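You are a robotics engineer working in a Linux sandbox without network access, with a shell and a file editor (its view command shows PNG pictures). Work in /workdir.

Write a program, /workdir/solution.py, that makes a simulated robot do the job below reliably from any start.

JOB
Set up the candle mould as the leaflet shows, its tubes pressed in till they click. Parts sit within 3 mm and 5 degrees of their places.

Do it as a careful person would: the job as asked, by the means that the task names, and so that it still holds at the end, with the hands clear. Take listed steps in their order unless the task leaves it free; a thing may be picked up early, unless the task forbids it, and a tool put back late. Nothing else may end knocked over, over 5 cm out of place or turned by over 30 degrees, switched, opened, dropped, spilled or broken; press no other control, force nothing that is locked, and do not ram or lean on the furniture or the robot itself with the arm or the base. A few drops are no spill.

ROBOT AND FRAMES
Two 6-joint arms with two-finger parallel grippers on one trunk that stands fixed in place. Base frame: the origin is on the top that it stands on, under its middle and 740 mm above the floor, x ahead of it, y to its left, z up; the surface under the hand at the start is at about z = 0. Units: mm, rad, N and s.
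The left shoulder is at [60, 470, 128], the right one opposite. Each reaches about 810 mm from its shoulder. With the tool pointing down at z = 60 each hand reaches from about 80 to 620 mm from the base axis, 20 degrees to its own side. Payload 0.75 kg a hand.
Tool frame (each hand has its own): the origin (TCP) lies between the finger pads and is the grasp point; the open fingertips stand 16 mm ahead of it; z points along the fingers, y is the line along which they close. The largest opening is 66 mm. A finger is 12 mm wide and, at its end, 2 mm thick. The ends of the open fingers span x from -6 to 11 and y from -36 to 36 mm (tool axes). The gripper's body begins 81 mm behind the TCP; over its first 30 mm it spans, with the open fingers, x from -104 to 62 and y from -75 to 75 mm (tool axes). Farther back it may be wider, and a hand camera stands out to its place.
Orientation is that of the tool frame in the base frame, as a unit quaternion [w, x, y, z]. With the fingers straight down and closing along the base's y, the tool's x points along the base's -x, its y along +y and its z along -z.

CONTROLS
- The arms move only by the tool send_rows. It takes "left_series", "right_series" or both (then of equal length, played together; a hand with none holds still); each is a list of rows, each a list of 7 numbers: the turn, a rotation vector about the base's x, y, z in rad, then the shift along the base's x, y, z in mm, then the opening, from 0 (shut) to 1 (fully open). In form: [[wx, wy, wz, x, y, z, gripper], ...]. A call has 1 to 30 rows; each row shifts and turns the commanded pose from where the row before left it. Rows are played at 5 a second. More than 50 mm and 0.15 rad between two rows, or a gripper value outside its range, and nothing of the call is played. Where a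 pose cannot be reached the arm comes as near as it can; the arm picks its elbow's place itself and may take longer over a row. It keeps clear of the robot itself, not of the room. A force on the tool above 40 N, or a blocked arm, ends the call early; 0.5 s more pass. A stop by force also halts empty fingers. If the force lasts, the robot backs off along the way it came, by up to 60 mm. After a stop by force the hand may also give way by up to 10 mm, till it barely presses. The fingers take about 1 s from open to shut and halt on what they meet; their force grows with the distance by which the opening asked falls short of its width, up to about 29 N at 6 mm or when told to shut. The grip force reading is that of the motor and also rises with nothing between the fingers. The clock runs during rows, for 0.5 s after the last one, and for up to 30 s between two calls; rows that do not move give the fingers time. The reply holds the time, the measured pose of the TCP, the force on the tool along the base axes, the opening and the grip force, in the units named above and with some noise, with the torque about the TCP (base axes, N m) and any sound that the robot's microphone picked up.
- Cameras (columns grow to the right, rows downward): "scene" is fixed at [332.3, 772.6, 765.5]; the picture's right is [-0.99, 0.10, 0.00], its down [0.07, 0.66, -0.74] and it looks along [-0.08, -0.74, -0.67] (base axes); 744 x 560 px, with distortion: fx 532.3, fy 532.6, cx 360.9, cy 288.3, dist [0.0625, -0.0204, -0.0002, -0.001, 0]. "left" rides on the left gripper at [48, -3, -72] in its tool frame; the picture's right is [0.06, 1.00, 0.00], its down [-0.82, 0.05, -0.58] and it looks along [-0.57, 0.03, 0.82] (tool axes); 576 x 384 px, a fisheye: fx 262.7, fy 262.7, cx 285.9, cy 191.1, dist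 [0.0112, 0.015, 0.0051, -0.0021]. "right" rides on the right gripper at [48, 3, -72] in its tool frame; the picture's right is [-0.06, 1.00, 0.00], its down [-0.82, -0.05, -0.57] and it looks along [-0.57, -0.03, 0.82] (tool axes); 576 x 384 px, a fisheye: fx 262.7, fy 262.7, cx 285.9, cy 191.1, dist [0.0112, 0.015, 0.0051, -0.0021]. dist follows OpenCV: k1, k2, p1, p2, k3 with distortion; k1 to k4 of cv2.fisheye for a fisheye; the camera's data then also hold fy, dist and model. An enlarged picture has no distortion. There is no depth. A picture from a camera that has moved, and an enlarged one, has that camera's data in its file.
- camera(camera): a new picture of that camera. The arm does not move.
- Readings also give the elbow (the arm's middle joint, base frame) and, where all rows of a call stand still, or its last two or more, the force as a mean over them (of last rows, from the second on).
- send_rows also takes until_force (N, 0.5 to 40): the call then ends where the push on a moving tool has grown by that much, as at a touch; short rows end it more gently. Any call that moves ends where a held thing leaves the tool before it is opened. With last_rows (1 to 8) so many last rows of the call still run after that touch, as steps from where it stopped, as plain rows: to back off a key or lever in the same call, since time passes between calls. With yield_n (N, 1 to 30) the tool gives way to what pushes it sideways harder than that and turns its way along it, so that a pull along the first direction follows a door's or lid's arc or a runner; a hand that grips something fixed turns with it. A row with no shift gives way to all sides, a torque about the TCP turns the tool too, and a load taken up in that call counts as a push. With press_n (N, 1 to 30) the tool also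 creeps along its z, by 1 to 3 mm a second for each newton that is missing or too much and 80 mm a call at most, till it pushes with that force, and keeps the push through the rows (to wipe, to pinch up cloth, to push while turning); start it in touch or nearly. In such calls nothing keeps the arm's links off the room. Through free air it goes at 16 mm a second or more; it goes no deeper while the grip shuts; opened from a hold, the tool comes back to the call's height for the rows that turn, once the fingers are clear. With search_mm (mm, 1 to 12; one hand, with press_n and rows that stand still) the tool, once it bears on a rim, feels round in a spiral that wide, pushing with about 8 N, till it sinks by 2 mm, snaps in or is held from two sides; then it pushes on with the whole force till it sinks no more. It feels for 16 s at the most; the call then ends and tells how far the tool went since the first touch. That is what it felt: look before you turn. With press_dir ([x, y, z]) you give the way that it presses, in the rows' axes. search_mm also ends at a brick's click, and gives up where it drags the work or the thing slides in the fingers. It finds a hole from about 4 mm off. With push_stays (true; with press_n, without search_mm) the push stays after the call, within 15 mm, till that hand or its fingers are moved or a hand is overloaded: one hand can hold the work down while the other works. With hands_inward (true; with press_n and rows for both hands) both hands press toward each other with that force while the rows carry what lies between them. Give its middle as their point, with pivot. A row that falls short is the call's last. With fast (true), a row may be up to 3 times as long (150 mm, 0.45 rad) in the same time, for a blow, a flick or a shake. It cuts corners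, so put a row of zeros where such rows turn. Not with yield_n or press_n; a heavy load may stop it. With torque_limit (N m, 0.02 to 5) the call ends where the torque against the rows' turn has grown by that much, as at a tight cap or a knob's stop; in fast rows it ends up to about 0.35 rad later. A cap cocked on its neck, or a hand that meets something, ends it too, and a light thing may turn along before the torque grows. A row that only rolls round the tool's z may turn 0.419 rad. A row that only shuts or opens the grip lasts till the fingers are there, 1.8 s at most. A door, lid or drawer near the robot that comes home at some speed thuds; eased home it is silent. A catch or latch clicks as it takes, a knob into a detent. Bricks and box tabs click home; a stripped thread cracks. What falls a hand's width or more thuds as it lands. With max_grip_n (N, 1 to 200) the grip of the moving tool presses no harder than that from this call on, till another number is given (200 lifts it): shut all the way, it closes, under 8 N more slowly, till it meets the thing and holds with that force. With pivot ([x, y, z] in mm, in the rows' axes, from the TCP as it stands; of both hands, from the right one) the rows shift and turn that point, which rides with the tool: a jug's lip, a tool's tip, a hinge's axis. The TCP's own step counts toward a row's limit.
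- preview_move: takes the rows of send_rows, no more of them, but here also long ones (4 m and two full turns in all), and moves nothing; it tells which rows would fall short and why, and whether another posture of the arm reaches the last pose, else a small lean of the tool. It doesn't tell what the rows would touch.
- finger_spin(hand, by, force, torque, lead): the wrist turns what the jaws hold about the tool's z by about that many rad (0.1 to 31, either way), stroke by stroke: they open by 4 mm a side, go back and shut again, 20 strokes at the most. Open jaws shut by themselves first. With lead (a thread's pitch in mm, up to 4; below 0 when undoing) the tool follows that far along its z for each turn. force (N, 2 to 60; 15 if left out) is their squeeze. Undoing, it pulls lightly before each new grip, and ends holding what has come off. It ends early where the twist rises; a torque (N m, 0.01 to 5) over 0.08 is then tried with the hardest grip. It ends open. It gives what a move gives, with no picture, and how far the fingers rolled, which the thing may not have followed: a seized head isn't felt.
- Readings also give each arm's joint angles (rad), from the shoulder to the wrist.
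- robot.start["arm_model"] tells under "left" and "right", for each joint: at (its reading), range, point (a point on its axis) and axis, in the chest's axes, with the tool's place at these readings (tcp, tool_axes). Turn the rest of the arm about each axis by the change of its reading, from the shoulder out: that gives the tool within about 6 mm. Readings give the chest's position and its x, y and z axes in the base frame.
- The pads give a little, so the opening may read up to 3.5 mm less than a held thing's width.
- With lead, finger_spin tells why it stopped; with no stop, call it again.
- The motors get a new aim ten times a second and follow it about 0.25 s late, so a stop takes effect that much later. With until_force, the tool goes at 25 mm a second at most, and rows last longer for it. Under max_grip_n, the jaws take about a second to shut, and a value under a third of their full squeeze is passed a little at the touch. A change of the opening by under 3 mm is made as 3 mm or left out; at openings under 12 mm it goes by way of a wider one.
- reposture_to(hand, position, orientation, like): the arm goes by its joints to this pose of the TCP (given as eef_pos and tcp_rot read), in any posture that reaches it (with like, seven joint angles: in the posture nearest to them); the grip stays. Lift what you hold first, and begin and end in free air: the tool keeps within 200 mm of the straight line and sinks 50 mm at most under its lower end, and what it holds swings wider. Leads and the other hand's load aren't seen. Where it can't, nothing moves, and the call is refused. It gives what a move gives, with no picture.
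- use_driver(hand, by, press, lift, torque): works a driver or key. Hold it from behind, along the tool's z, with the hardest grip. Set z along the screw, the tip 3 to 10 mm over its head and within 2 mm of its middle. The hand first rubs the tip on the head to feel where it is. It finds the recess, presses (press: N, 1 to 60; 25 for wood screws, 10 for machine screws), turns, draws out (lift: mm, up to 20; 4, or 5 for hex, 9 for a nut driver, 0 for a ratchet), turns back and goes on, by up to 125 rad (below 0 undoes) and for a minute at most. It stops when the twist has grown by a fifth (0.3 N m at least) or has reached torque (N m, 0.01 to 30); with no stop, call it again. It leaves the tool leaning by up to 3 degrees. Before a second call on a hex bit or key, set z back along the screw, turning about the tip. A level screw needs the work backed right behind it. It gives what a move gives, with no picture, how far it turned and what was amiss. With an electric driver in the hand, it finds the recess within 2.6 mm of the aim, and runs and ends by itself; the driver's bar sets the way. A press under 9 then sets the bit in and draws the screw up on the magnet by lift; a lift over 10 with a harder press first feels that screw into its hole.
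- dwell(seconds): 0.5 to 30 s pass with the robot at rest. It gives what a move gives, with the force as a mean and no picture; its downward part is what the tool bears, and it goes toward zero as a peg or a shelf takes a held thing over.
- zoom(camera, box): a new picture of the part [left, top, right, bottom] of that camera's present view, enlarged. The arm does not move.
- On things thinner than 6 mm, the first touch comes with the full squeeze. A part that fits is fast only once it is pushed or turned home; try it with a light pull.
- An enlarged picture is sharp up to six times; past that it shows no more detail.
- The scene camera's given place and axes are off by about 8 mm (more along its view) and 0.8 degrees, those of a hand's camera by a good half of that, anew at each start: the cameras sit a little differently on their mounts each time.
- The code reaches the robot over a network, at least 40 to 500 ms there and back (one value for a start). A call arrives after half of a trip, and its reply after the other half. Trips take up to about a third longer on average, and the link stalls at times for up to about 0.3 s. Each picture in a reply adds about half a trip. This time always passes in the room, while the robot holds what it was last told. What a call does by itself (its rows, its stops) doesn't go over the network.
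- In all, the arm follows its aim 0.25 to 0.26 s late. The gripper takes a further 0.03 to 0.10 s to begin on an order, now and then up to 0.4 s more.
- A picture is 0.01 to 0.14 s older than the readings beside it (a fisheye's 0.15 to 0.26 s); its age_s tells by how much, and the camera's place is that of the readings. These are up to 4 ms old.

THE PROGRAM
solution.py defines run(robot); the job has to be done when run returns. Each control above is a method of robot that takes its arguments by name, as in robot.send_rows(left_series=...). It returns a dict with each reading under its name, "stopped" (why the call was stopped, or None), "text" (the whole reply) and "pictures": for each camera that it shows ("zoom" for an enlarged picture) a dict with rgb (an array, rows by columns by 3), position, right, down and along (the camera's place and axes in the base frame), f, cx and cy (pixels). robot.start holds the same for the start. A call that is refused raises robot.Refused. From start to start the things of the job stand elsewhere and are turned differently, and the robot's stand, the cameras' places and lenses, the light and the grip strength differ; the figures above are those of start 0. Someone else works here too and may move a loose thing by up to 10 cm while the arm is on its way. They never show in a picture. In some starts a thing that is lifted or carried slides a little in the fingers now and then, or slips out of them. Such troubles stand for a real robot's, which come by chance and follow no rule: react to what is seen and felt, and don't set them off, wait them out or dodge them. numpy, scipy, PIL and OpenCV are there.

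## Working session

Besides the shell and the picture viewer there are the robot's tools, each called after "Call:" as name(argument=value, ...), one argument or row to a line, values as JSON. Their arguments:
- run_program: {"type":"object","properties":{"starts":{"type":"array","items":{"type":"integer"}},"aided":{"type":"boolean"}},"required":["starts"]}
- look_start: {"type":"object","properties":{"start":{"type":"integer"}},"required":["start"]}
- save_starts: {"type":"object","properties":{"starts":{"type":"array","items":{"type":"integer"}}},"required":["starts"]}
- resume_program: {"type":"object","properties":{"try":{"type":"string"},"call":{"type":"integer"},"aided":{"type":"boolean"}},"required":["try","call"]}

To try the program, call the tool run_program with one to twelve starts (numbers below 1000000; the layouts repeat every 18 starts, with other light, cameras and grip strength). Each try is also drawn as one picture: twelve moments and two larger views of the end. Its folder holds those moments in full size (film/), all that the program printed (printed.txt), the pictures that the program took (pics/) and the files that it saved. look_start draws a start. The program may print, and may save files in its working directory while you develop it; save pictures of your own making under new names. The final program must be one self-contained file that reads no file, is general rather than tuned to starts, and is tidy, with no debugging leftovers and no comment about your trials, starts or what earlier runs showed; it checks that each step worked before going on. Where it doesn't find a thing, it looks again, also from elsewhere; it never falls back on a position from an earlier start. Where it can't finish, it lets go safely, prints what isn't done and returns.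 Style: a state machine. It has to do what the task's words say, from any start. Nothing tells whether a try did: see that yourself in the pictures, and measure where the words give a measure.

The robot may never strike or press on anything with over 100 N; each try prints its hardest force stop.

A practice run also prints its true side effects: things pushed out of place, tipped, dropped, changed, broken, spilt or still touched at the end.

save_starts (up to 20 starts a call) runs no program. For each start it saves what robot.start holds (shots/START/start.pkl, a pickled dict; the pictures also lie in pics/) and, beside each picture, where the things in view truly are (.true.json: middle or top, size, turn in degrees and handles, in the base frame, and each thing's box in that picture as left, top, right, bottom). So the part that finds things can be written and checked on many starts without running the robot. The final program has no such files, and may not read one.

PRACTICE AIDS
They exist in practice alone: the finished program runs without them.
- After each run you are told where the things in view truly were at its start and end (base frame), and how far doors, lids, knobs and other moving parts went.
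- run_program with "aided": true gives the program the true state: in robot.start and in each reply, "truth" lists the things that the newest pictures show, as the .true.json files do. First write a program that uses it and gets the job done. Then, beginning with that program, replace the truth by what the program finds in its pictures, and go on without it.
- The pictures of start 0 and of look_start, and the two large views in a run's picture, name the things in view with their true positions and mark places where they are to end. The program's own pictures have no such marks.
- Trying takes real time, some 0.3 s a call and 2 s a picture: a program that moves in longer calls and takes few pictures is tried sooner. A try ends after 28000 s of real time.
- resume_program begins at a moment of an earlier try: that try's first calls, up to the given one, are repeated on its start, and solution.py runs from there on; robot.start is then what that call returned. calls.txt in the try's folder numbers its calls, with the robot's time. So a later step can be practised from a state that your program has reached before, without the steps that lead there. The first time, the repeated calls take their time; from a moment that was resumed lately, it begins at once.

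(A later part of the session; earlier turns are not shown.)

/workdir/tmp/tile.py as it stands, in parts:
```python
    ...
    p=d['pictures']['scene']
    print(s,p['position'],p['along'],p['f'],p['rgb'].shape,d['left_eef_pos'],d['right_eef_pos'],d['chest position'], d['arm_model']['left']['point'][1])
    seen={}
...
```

View /workdir/tmp/tile0.png

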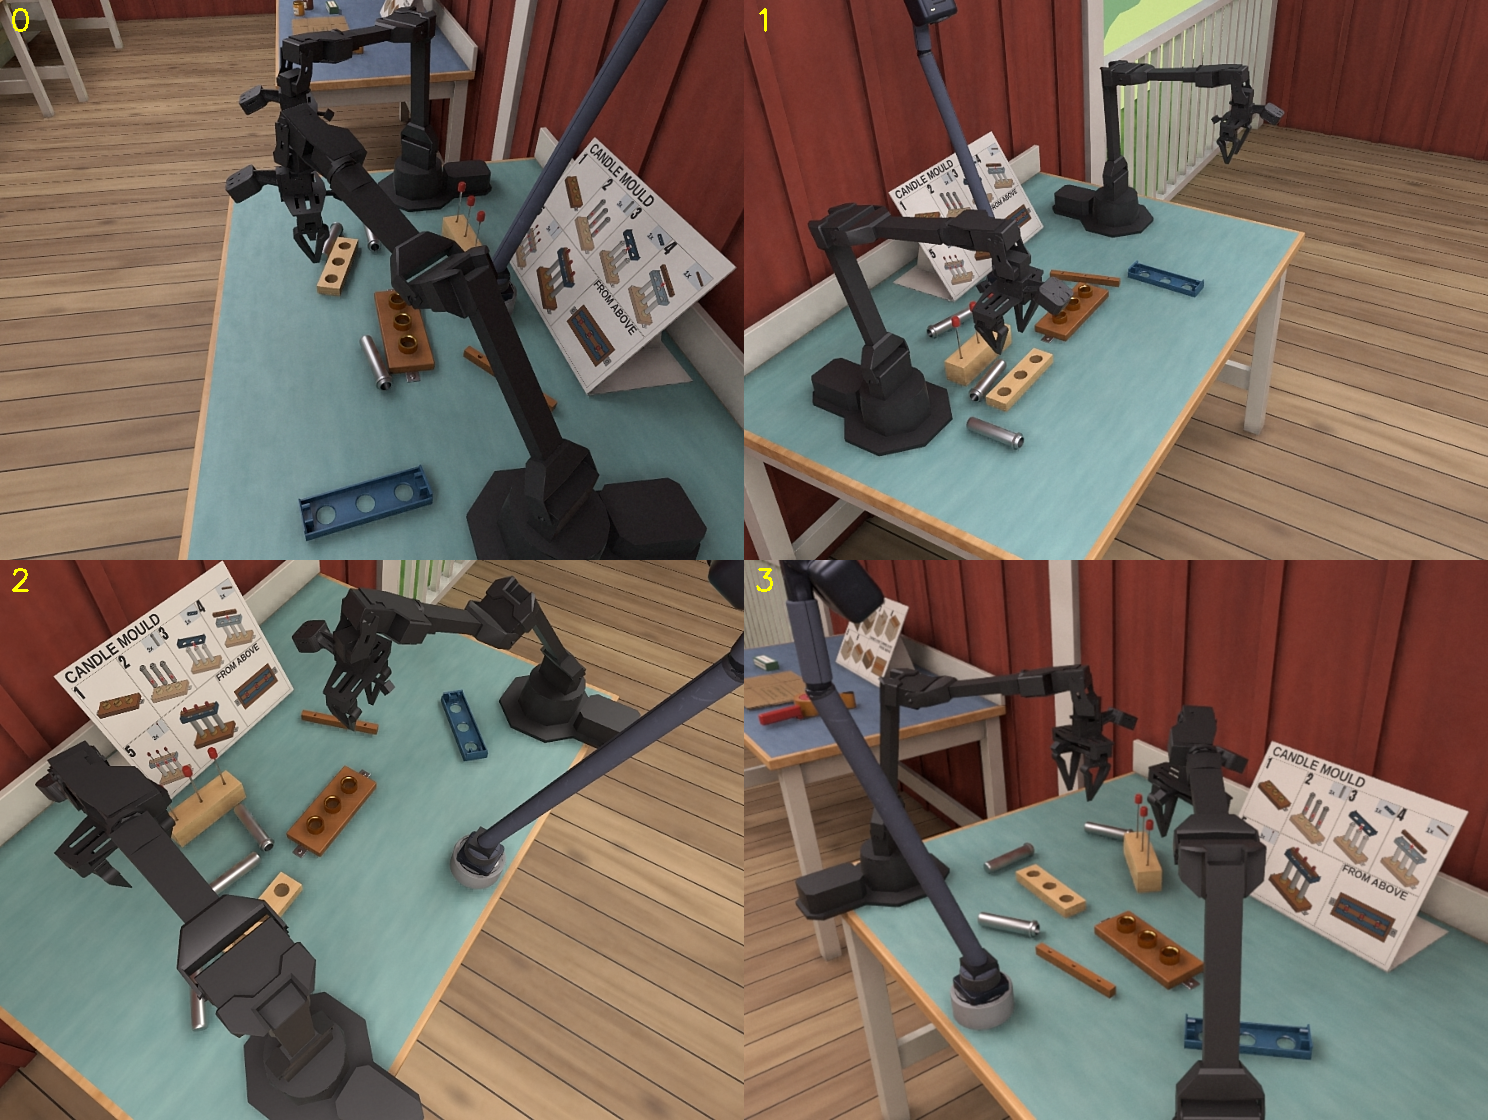

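View /workdir/tmp/tile1.png

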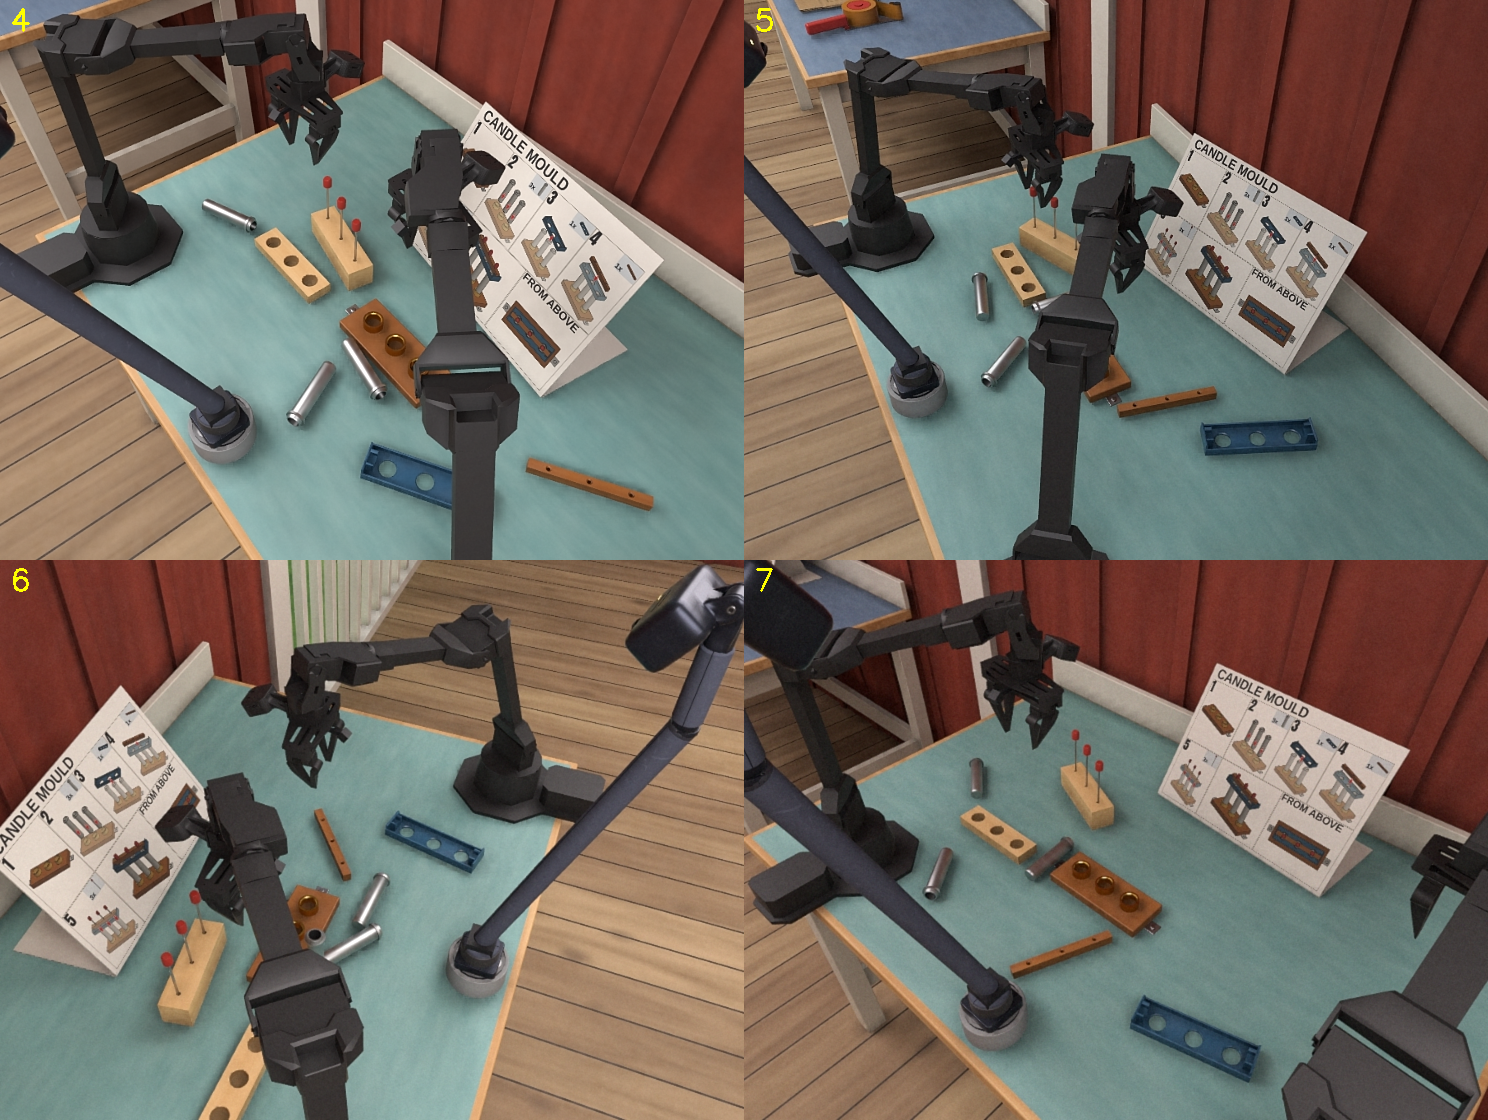

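View /workdir/tmp/tile2.png

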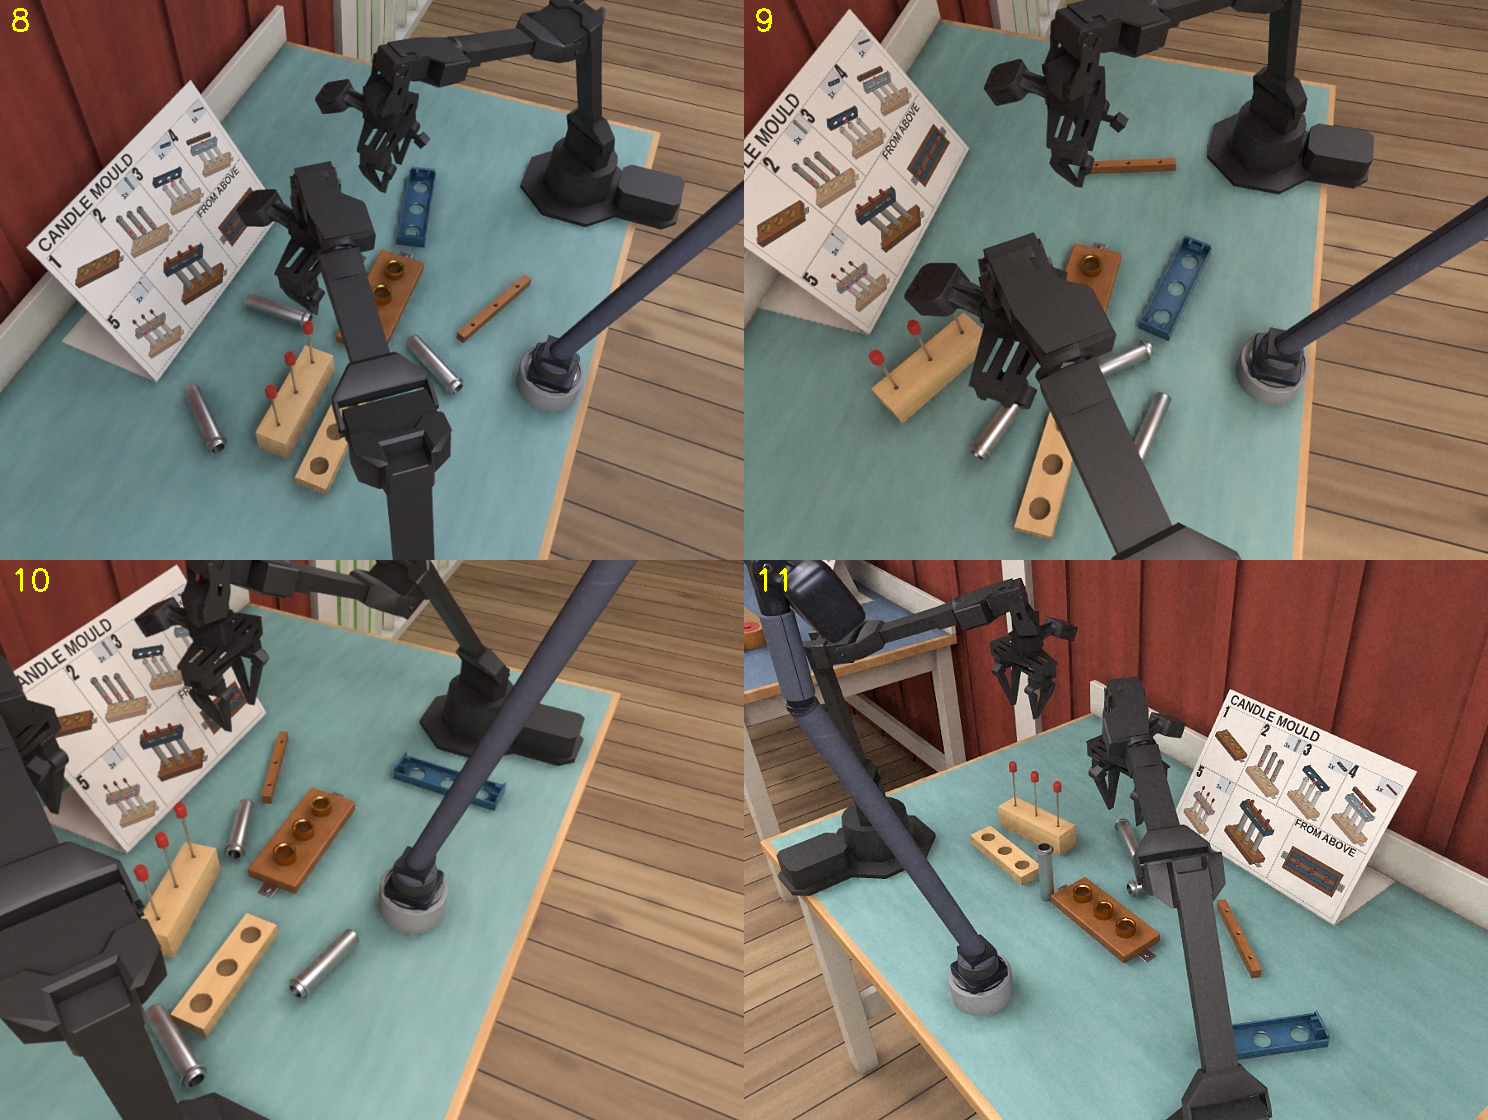

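View /workdir/tmp/tile3.png

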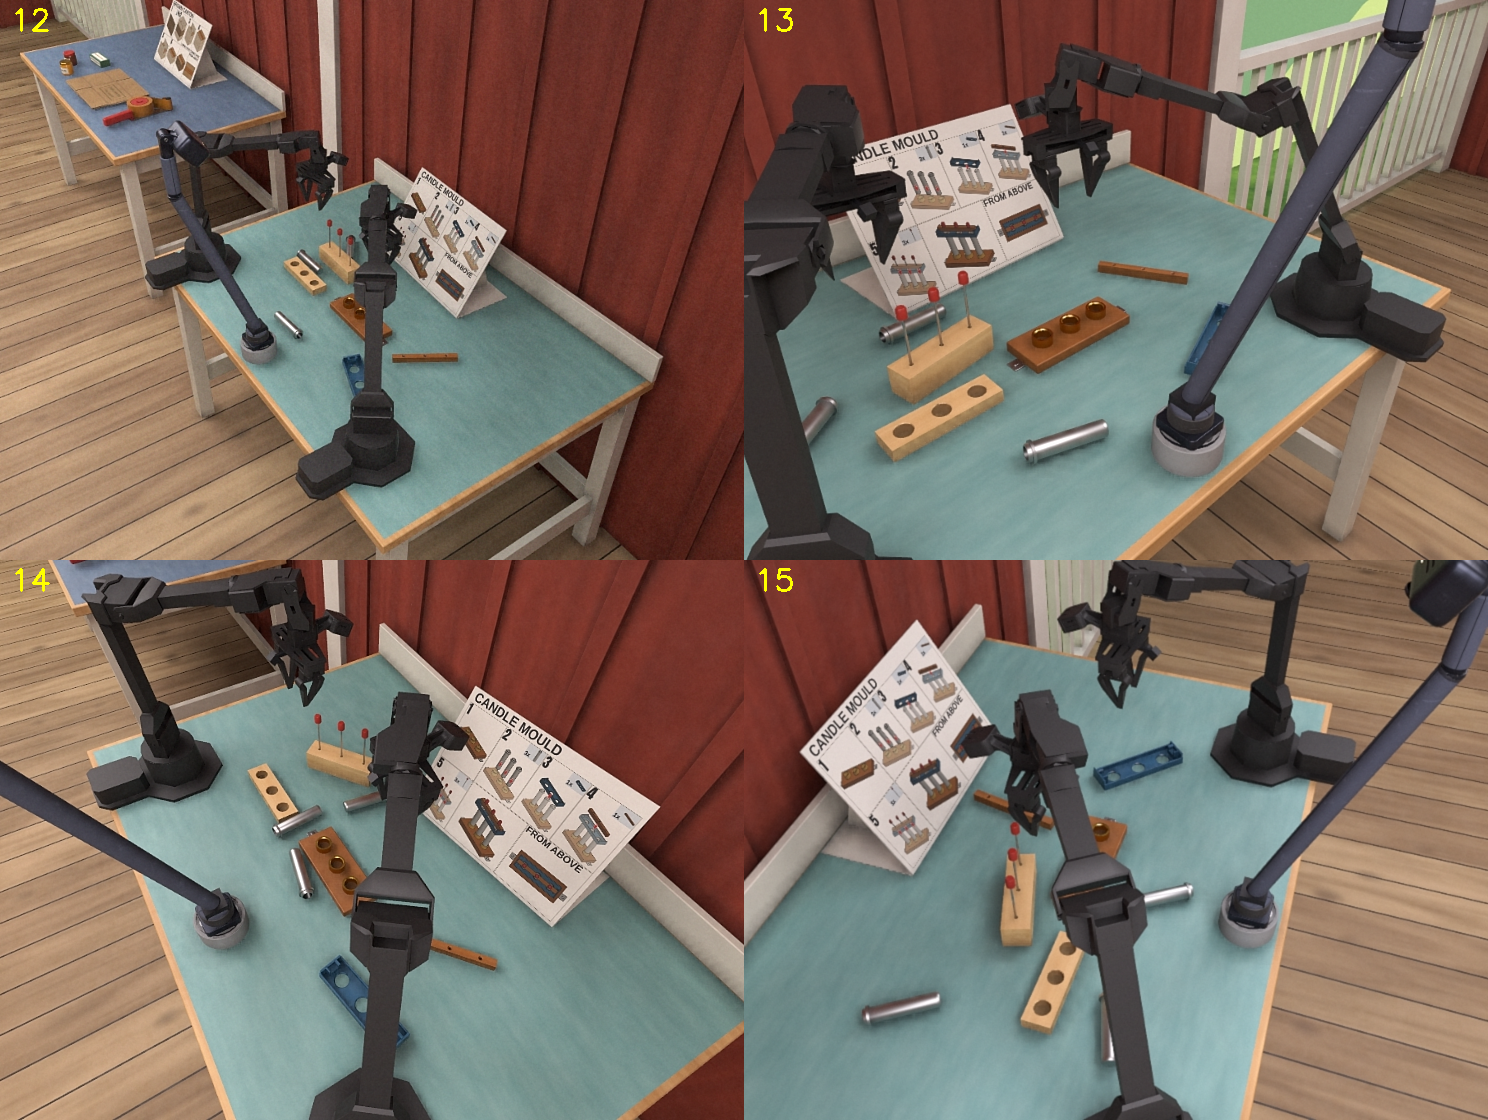

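```bash
cd /workdir; cat > solution.py <<'E'
import numpy as np, pickle
from PIL import Image
def run(robot):
    boxes={'leaf':[410,95,675,345],'a':[455,115,545,225],'b':[520,140,610,245],'c':[570,175,665,275],'d':[410,175,500,270],'e':[455,200,545,290],'f':[500,235,620,335],
     'base':[295,280,425,385],'pan':[375,425,525,530],'bar':[255,355,380,430],'tube':[170,275,230,345],'tube2':[270,265,340,330],'pins':[300,160,385,275],'block':[205,235,305,310]}
    for k,b in boxes.items():
        r=robot.zoom(camera='scene',box=b)
        p=r['pictures']['zoom']
        print(k,{a:(v if a!='rgb' else v.shape) for a,v in p.items()}, r.keys(), r.get('clock'))
        Image.fromarray(p['rgb']).save(f'z_{k}.png')
E
```

```text
(no output)
```

Call:
run_program(
  starts=[7],
  aided=true,
)

```text
start 7: the program ran to its end; ended at 6 s after 14 calls; force stops 0; side effects: none; picture: runs/003_start7/film.png
truly, at the start (base frame, mm): pouring pan middle [183.0, -248.0, 13.0], turned -74.0 degrees; wick bar middle [156.0, 9.0, 9.0], turned -23.0 degrees; wick pin middle [509.0, 315.0, 79.0], turned -113.0 degrees; wick pin middle [485.0, 260.0, 79.0], turned -113.0 degrees; wick pin middle [462.0, 205.0, 79.0], turned -113.0 degrees; mould tube middle [369.0, 496.0, 14.0], turned 141.0 degrees; mould tube middle [300.0, 187.0, 14.0], turned 94.0 degrees; mould tube middle [129.0, 315.0, 14.0], turned -52.0 degrees; tube block middle [280.0, 320.0, 11.0], turned -90.0 degrees; pin block middle [484.0, 261.0, 25.0], turned -113.0 degrees
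truly, at the end (base frame, mm): pouring pan middle [183.0, -248.0, 13.0], turned -74.0 degrees; wick bar middle [156.0, 9.0, 9.0], turned -23.0 degrees; wick pin middle [509.0, 315.0, 79.0], turned -113.0 degrees; wick pin middle [485.0, 260.0, 79.0], turned -113.0 degrees; wick pin middle [462.0, 205.0, 79.0], turned -113.0 degrees; mould tube middle [369.0, 496.0, 14.0], turned 141.0 degrees; mould tube middle [300.0, 187.0, 14.0], turned 94.0 degrees; mould tube middle [129.0, 315.0, 14.0], turned -52.0 degrees; tube block middle [280.0, 320.0, 11.0], turned -90.0 degrees; pin block middle [484.0, 261.0, 25.0], turned -113.0 degrees
.7473,  0.    ]), 'down': array([-0.5095, -0.4531, -0.7315]), 'along': array([ 0.5467,  0.4861, -0.6818]), 'f': 3241.6, 'cx': 376.7, 'cy': 44.5, 'age_s': 0.133, 'rgb': (564, 744, 3)} dict_keys(['stopped', 'text', '5.39 times; it has an f, cx and cy of its own', 'truth', 'pictures']) None
pan {'position': array([-259.3, -460.2,  858.8]), 'right': array([ 0.6645, -0.7473,  0.    ]), 'down': array([-0.5095, -0.4531, -0.7315]), 'along': array([ 0.5467,  0.4861, -0.6818]), 'f': 3003.7, 'cx': -70.1, 'cy': -654.1, 'age_s': 0.125, 'rgb': (564, 744, 3)} dict_keys(['stopped', 'text', '4.99 times; it has an f, cx and cy of its own', 'truth', 'pictures']) None
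bar {'position': array([-259.3, -460.2,  858.8]), 'right': array([ 0.6645, -0.7473,  0.    ]), 'down': array([-0.5095, -0.4531, -0.7315]), 'along': array([ 0.5467,  0.4861, -0.6818]), 'f': 3591.9, 'cx': 630.1, 'cy': -337.7, 'age_s': 0.114, 'rgb': (564, 744, 3)} dict_keys(['stopped', 'text', '5.97 times; it has an f, cx and cy of its own', 'truth', 'pictures']) None
tube {'position': array([-259.3, -460.2,  858.8]), 'right': array([ 0.6645, -0.7473,  0.    ]), 'down': array([-0.5095, -0.4531, -0.7315]), 'along': array([ 0.5467,  0.4861, -0.6818]), 'f': 4875.6, 'cx': 1667.6, 'cy': 107.0, 'age_s': 0.11, 'rgb': (564, 744, 3)} dict_keys(['stopped', 'text', '8.10 times; it has an f, cx and cy of its own', 'truth', 'pictures']) None
tube2 {'position': array([-259.3, -460.2,  858.8]), 'right': array([ 0.6645, -0.7473,  0.    ]), 'down': array([-0.5095, -0.4531, -0.7315]), 'along': array([ 0.5467,  0.4861, -0.6818]), 'f': 5228.6, 'cx': 857.0, 'cy': 202.1, 'age_s': 0.126, 'rgb': (564, 744, 3)} dict_keys(['stopped', 'text', '8.69 times; it has an f, cx and cy of its own', 'truth', 'pictures']) None
pins {'position': array([-259.3, -460.2,  858.8]), 'right': array([ 0.6645, -0.7473,  0.    ]), 'down': array([-0.5095, -0.4531, -0.7315]), 'along': array([ 0.5467,  0.4861, -0.6818]), 'f': 2964.0, 'cx': 462.3, 'cy': 629.8, 'age_s': 0.112, 'rgb': (564, 744, 3)} dict_keys(['stopped', 'text', '4.93 times; it has an f, cx and cy of its own', 'truth', 'pictures']) None
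block {'position': array([-259.3, -460.2,  858.8]), 'right': array([ 0.6645, -0.7473,  0.    ]), 'down': array([-0.5095, -0.4531, -0.7315]), 'along': array([ 0.5467,  0.4861, -0.6818]), 'f': 4506.7, 'cx': 1161.8, 'cy': 400.2, 'age_s': 0.131, 'rgb': (564, 744, 3)} dict_keys(['stopped', 'text', '7.49 times; it has an f, cx and cy of its own', 'truth', 'pictures']) None
```

```bash
cd /workdir; ls runs/003_start7 runs/003_start7/*; head -c 1500 runs/003_start7/printed.txt; cat runs/003_start7/calls.txt; python3 -c "
import cv2,numpy as np
r='runs/003_start7/'
import glob
print(glob.glob(r+'**/z_*.png',recursive=True))
"
```

```text
runs/003_start7/calls.txt
runs/003_start7/film.png
runs/003_start7/printed.txt
runs/003_start7/solution.py
runs/003_start7/z_a.png
runs/003_start7/z_b.png
runs/003_start7/z_bar.png
runs/003_start7/z_base.png
runs/003_start7/z_block.png
runs/003_start7/z_c.png
runs/003_start7/z_d.png
runs/003_start7/z_e.png
runs/003_start7/z_f.png
runs/003_start7/z_leaf.png
runs/003_start7/z_pan.png
runs/003_start7/z_pins.png
runs/003_start7/z_tube.png
runs/003_start7/z_tube2.png

runs/003_start7:
calls.txt
film
film.png
pics
printed.txt
solution.py
z_a.png
z_b.png
z_bar.png
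z_base.png
z_block.png
z_c.png
z_d.png
z_e.png
z_f.png
z_leaf.png
z_pan.png
z_pins.png
z_tube.png
z_tube2.png

runs/003_start7/film:
00_0s.png
01_0s.png
02_0s.png
03_5s.png
04_5s.png
05_5s.png
06_5s.png
07_5s.png
08_5s.png
09_6s.png
10_6s.png
11_6s.png

runs/003_start7/pics:
000_left.json
000_left.png
000_right.json
000_right.png
000_scene.json
000_scene.png
001_zoom.json
001_zoom.png
002_zoom.json
002_zoom.png
003_zoom.json
003_zoom.png
004_zoom.json
004_zoom.png
005_zoom.json
005_zoom.png
006_zoom.json
006_zoom.png
007_zoom.json
007_zoom.png
008_zoom.json
008_zoom.png
009_zoom.json
009_zoom.png
010_zoom.json
010_zoom.png
011_zoom.json
011_zoom.png
012_zoom.json
012_zoom.png
013_zoom.json
013_zoom.png
015_zoom.json
015_zoom.png
leaf {'position': array([-259.3, -460.2,  858.8]), 'right': array([ 0.6645, -0.7473,  0.    ]), 'down': array([-0.5095, -0.4531, -0.7315]), 'along': array([ 0.5467,  0.4861, -0.6818]), 'f': 1366.5, 'cx': -35.1, 'cy': 435.8, 'age_s': 0.123, 'rgb': (564, 744, 3)} dict_keys(['stopped', 'text', '2.27 times; it has an f, cx and cy of its own', 'truth', 'pictures']) None
a {'position': array([-259.3, -460.2,  858.8]), 'right': array([ 0.6645, -0.7473,  0.    ]), 'down': array([-0.5095, -0.4531, -0.7315]), 'along': array([ 0.5467,  0.4861, -0.6818]), 'f': 3109.2, 'cx': -342.9, 'cy': 889.5, 'age_s': 0.102, 'rgb': (564, 744, 3)} dict_keys(['stopped', 'text', '5.17 times; it has an f, cx and cy of its own', 'truth', 'pictures']) None
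b {'position': array([-259.3, -460.2,  858.8]), 'right': array([ 0.6645, -0.7473,  0.    ]), 'down': array([-0.5095, -0.4531, -0.7315]), 'along': array([ 0.5467,  0.4861, -0.6818]), 'f': 3256.7, 'cx': -723.6, 'cy': 796.0, 'age_s': 0.124, 'rgb': (564, 744, 3)} dict_keys(['stopped', 'text', '5.41 times; it has an f, cx and cy of its own', 'truth', 'pictures']) None
c {'position': array([-259.3, -460.2,  858.8]), 'right': array([ 0.6645, -0.7473,  0.    ]), 'down': array([-0.5095, -0.4531, -0.7315]), 'along': array([ 0.5467,  0.4861, -0.6818]), 'f': 3424.5, 'cx': -1072.6, 'cy': 638.6, 'age_s': 0.123, 'rgb': (564, 744, 3)} dict_keys(['stopped', 'text', '5.69 times; it has an f, cx and cy of its own', 'truth', 'pictures']) None
d {'position': array([-259.3, -461 0.1 s zoom
2 0.6 s zoom
3 0.9 s zoom
4 1.4 s zoom
5 1.8 s zoom
6 2.3 s zoom
7 2.7 s zoom
8 3.1 s zoom
9 3.7 s zoom
10 4.1 s zoom
11 4.5 s zoom
12 5.0 s zoom
13 5.4 s zoom
14 5.8 s zoom
['runs/003_start7/z_e.png', 'runs/003_start7/z_leaf.png', 'runs/003_start7/z_base.png', 'runs/003_start7/z_a.png', 'runs/003_start7/z_tube2.png', 'runs/003_start7/z_b.png', 'runs/003_start7/z_bar.png', 'runs/003_start7/z_pan.png', 'runs/003_start7/z_f.png', 'runs/003_start7/z_c.png', 'runs/003_start7/z_d.png', 'runs/003_start7/z_tube.png', 'runs/003_start7/z_block.png', 'runs/003_start7/z_pins.png']
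```

```bash
cd /workdir; cat > tmp/mont.py <<'E'
import sys,cv2,numpy as np
out=sys.argv[1]; cols=int(sys.argv[2]); w=int(sys.argv[3]); fs=sys.argv[4:]
ims=[]
for f in fs:
    im=cv2.imread(f); h=int(im.shape[0]*w/im.shape[1]); im=cv2.resize(im,(w,h),interpolation=cv2.INTER_AREA if w<im.shape[1] else cv2.INTER_CUBIC)
    cv2.putText(im,f.split('/')[-1][:-4],(4,14),0,0.45,(0,255,255),1); ims.append(im)
H=max(i.shape[0] for i in ims)
ims=[np.vstack([i,np.zeros((H-i.shape[0],w,3),np.uint8)]) for i in ims]
while len(ims)%cols: ims.append(ims[0]*0)
cv2.imwrite(out,np.vstack([np.hstack(ims[i:i+cols]) for i in range(0,len(ims),cols)]))
E
r=runs/003_start7; python3 tmp/mont.py tmp/m1.png 3 660 $r/z_{a,b,c,d,e,f}.png; python3 tmp/mont.py tmp/m2.png 3 660 $r/z_{base,pan,bar,tube,tube2,pins}.png
```

```text
(no output)
```

View /workdir/tmp/m1.png

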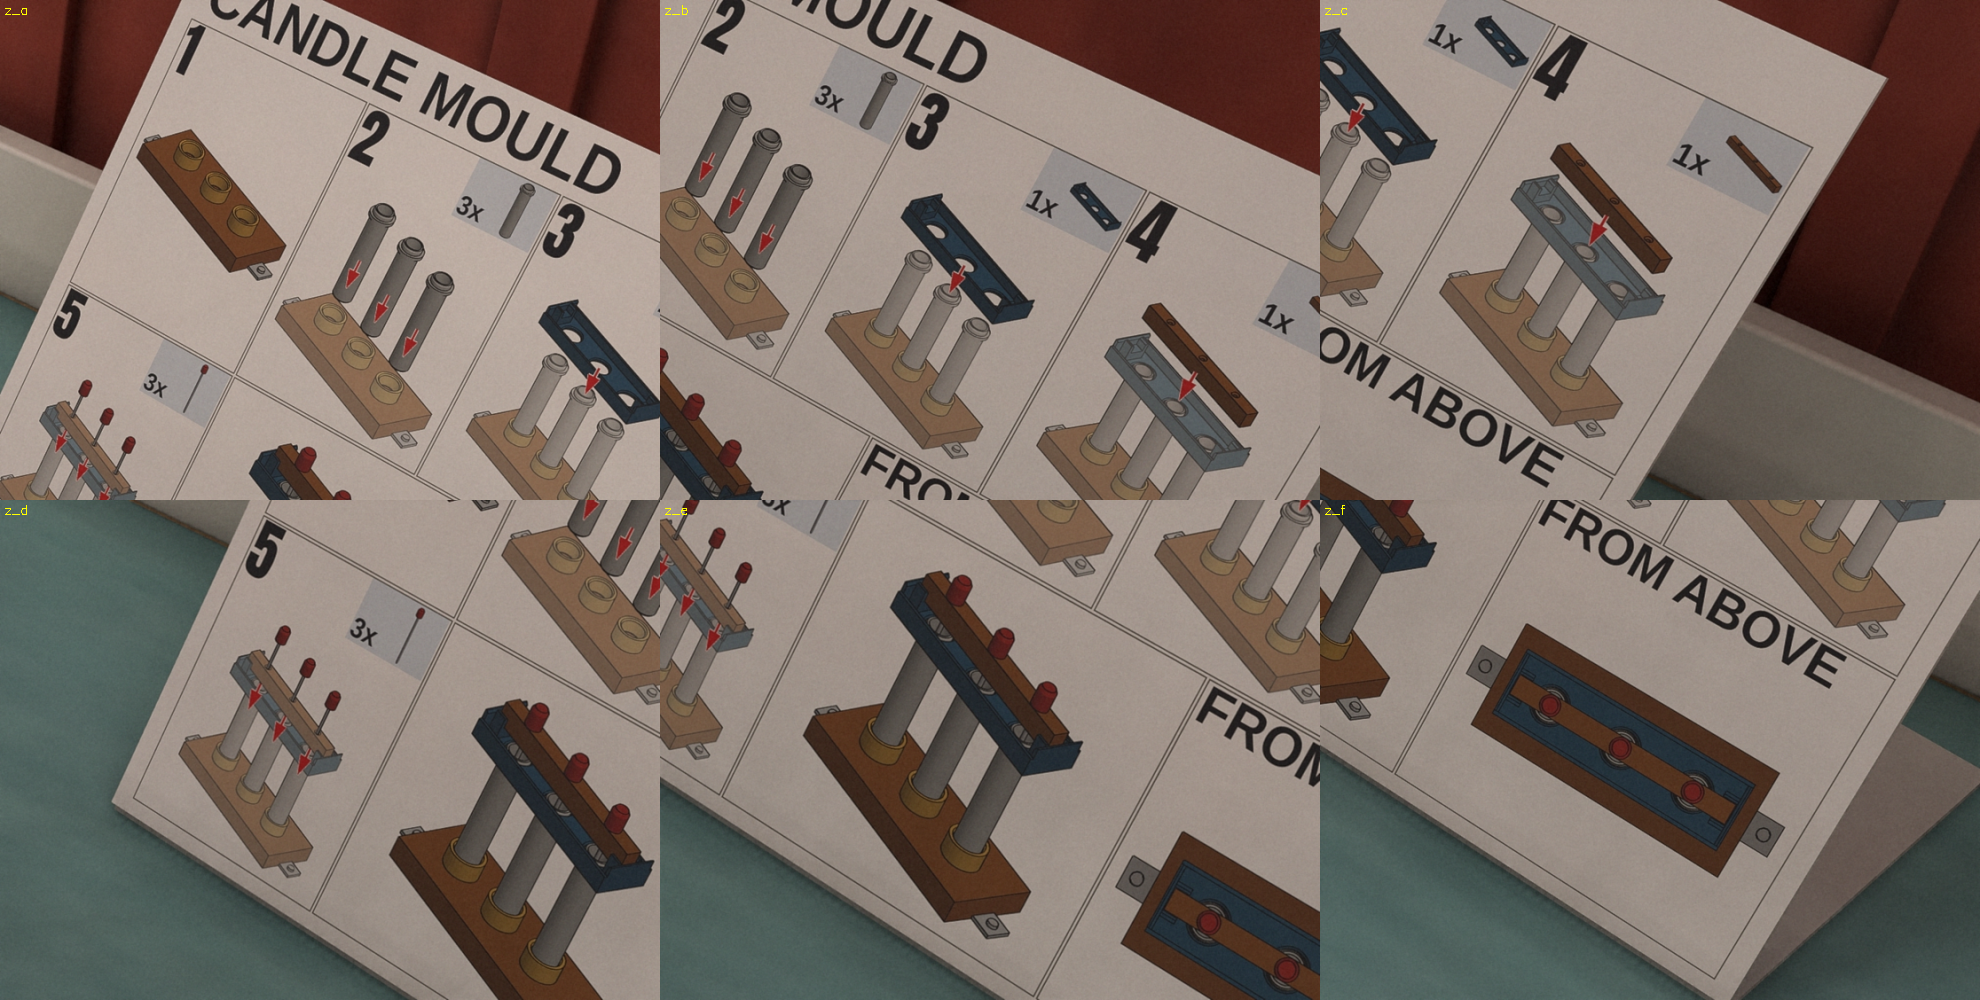

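View /workdir/tmp/m2.png

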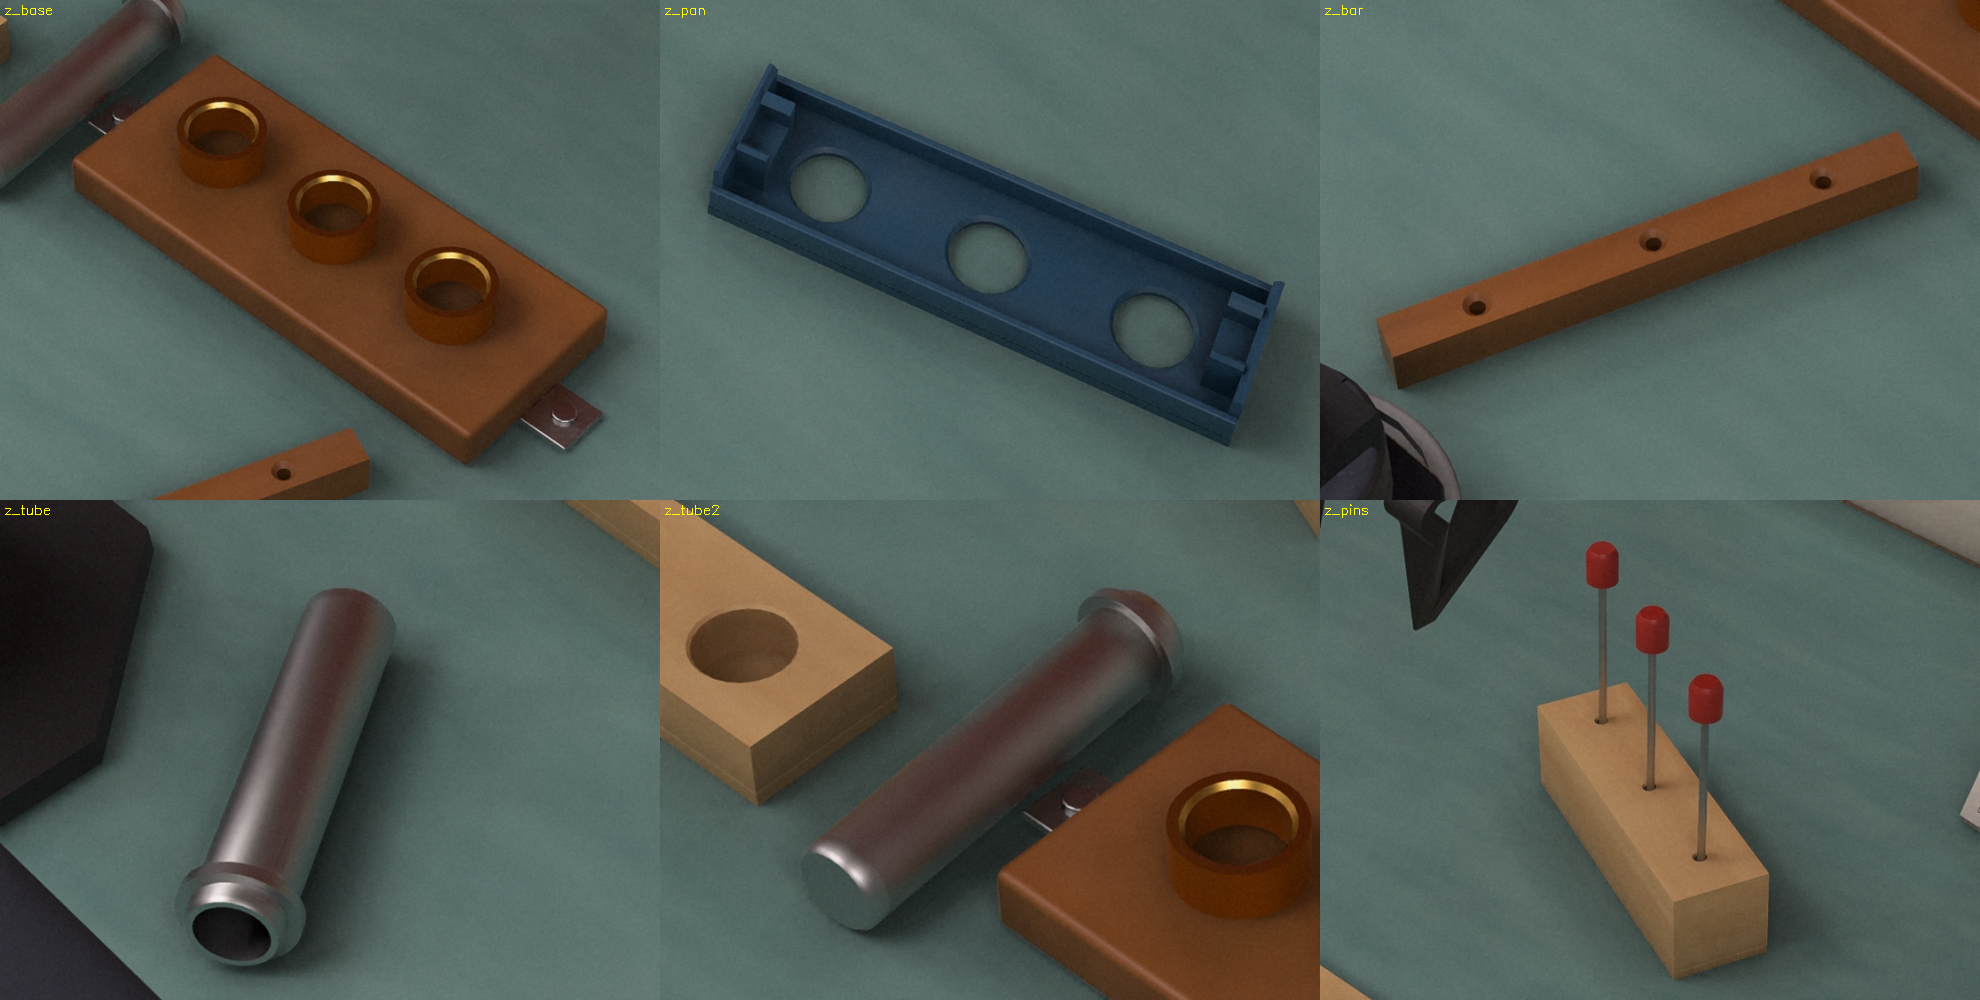

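```bash
cd /workdir; df -h . | tail -1; python3 -c "import cv2,scipy,numpy;print(cv2.__version__,scipy.__version__,numpy.__version__)"; pip list 2>/dev/null | head -30; which gcc g++ cc; mkdir -p dev; cat > dev/kin0.py <<'E'
import numpy as np, pickle, time, json
from scipy.spatial.transform import Rotation as Rot
def Rz(a): c,s=np.cos(a),np.sin(a); return np.array([[c,-s,0],[s,c,0],[0,0,1.]])
def Ry(a): c,s=np.cos(a),np.sin(a); return np.array([[c,0,s],[0,1,0],[-s,0,c]])
def Rx(a): c,s=np.cos(a),np.sin(a); return np.array([[1,0,0],[0,c,-s],[0,s,c]])
def q2R(q): return Rot.from_quat([q[1],q[2],q[3],q[0]]).as_matrix()
def R2q(R): q=Rot.from_matrix(R).as_quat(); return [float(q[3]),float(q[0]),float(q[1]),float(q[2])]
def rv(R): return Rot.from_matrix(R).as_rotvec()
SG={'left':-1,'right':1}
def fk(h,q):
    s=SG[h]; q0,q1,_,q3,q4,q5,q6=q
    S=np.array([60,-470*s,128.]); A=Rz(s*q0)
    E=S+A@Ry(q1)@[59.55,0,300]; B=A@Ry(q1+q3); W=E+B@[0,0,300.]
    R=B@Rz(s*q4)@Ry(q5)@Rz(s*q6)
    return W+R@[0,0,199.7],R,E,W
def ik(h,p,R,flip=False):
    s=SG[h]; S=np.array([60,-470*s,128.]); W=np.array(p)-R[:,2]*199.7; d=W-S
    a=np.arctan2(d[1],d[0]); r=np.hypot(d[0],d[1]); D=np.linalg.norm(d); L1=np.hypot(59.55,300); L2=300
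    c=(D*D-L1*L1-L2*L2)/(2*L1*L2)
    if abs(c)>1: return None
    e=np.arccos(c); u=np.arctan2(r,d[2])-np.arctan2(L2*np.sin(e),L1+L2*np.cos(e)); o=np.arctan2(59.55,300)
    q1=u-o; q3=e+o; M=(Rz(a)@Ry(q1+q3)).T@R
    q5=np.arccos(np.clip(M[2,2],-1,1)); q4=np.arctan2(M[1,2],M[0,2]); q6=np.arctan2(M[2,1],-M[2,0])
    w=lambda x:(x+np.pi)%(2*np.pi)-np.pi
    if flip: q5=-q5; q4=w(q4+np.pi); q6=w(q6+np.pi)
    return np.array([s*a,q1,0,q3,s*q4,q5,s*q6])
def toolR(az,pitch,roll=0):
    "tool z heads to azimuth az, pitch below the horizon; roll 0: camera (tool +x) below/near side, pi: camera on top"
    return Rz(az)@Ry(np.pi/2+pitch)@Rz(roll)
class Rec:
    def __init__(s,robot): s.r=robot; s.log=[]; s.Refused=robot.Refused; s.start=robot.start; s.add('start',{},robot.start)
    def add(s,n,k,r):
        d={a:b for a,b in r.items() if a!='pictures'}
        d['pictures']={c:dict(p) for c,p in r.get('pictures',{}).items()}
        s.log.append((n,k,d))
    def __getattr__(s,n):
        def f(**k):
            r=getattr(s.r,n)(**k); s.add(n,k,r); return r
        return f
    def save(s): pickle.dump(s.log,open('log.pkl','wb'))
E
cat > dev/e1.py <<'E'
def run(robot):
    import os,sys
    print(os.getcwd(), os.path.exists('/workdir/dev'), os.cpu_count())
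    R=Rec(robot)
    try:
        def go(h,p,M):
            q=ik(h,p,M)
            t=time.time()
            r=R.reposture_to(hand=h,position=[float(x) for x in p],orientation=R2q(M),like=[float(x) for x in q])
            print('go',np.round(q,3),'\n  got',r[h+'_joint angles'],np.round(np.array(r[h+'_eef_pos'])-p,1),np.round(np.degrees(rv(q2R(r[h+'_tcp_rot'])@M.T)),1),r[h+'_wrist_force'],r['clock'],round(time.time()-t,2),list(r.get('pictures',{})))
            return r
        r=go('left',[260,300,260],toolR(-0.8,1.3))
        print(r['text'])
        t=time.time(); r=R.camera(camera='left'); print(r['text'],time.time()-t)
        for i in range(3):
            t=time.time(); r=R.send_rows(left_series=[[0,0,0,0,0,0,1]]); print(r['text'] if i==0 else r['left_eef_pos'],time.time()-t,list(r.get('pictures',{})))
        for ax in range(3):
            for d in [1]*6+[-1]*8+[3,3,-3,-3,10,-10]:
                row=[0,0,0,0,0,0,1]; row[3+ax]=d
                r=R.send_rows(left_series=[row]); print(ax,d,r['left_eef_pos'],r['left_joint angles'],r['left_wrist_force'],r['clock'])
        r=R.preview_move(left_series=[[0,0,0,500,0,0,1]]); print(r)
        r=R.dwell(seconds=2); print(r['text'])
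        r=go('left',[300,80,150],toolR(-1.1,0.6,np.pi*0.96))
        R.camera(camera='left'); R.camera(camera='scene')
        r=R.zoom(camera='left',box=[140,100,440,300]); print(r['text'],{k:v for k,v in r['pictures']['zoom'].items() if k!='rgb'},r['pictures']['zoom']['rgb'].shape)
        r=R.zoom(camera='left',box=[0,0,576,384]); print(r['text'],{k:v for k,v in r['pictures']['zoom'].items() if k!='rgb'})
        r=R.zoom(camera='left',box=[0,0,200,200]); print(r['text'],{k:v for k,v in r['pictures']['zoom'].items() if k!='rgb'})
        print(r['truth'])
    finally: R.save()
E
cat dev/kin0.py dev/e1.py > solution.py; python3 - <<'E'
import sys; sys.path.insert(0,'/workdir/dev')
from kin0 import *
d=pickle.load(open('/workdir/shots/0/start.pkl','rb'))
for h in SG:
    m=d['arm_model'][h]; p,R,E,W=fk(h,m['at']); print(p,m['tcp'],R.T,m['tool_axes'],ik(h,p,R))
print(ik('left',[300,80,150],toolR(-1.1,0.6,np.pi*0.96)))
E
```

```text
/dev/vda        252G  1.5G   80G   2% /
4.12.0 1.16.1 2.3.5
[345.95858071  68.61950609 252.94818615] [346.0, 68.6, 124.9] [[-0.99986863  0.00724508  0.01449951]
 [ 0.00751104  0.99980299  0.01837322]
 [-0.01436354  0.01847972 -0.99972606]] [[-0.9999, 0.0064, 0.0138], [0.0066, 0.9998, 0.0185], [-0.0137, 0.0185, -0.9997]] [9.5138e-01 6.0074e-01 0.0000e+00 5.9184e-01 1.0500e-03 1.9724e+00
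 9.4440e-01]
[ 347.78046633 -231.32532827  254.9469678 ] [347.8, -231.3, 126.9] [[-0.99985216 -0.00485537  0.0164949 ]
 [-0.00506407  0.99990736 -0.01263417]
 [-0.01643203 -0.01271583 -0.99978412]] [[-0.9999, -0.0041, 0.0158], [-0.0043, 0.9999, -0.0127], [-0.0158, -0.0128, -0.9998]] [6.92020e-01 6.75400e-02 0.00000e+00 1.39871e+00 7.00000e-04 1.69611e+00
 6.87140e-01]
[ 0.97383742 -0.04755249  0.          2.2116586   1.47138775  0.10455611
  1.72491578]which: no gcc in (/usr/local/sbin:/usr/local/bin:/usr/sbin:/usr/bin:/sbin:/bin)
which: no g++ in (/usr/local/sbin:/usr/local/bin:/usr/sbin:/usr/bin:/sbin:/bin)
which: no cc in (/usr/local/sbin:/usr/local/bin:/usr/sbin:/usr/bin:/sbin:/bin)
```

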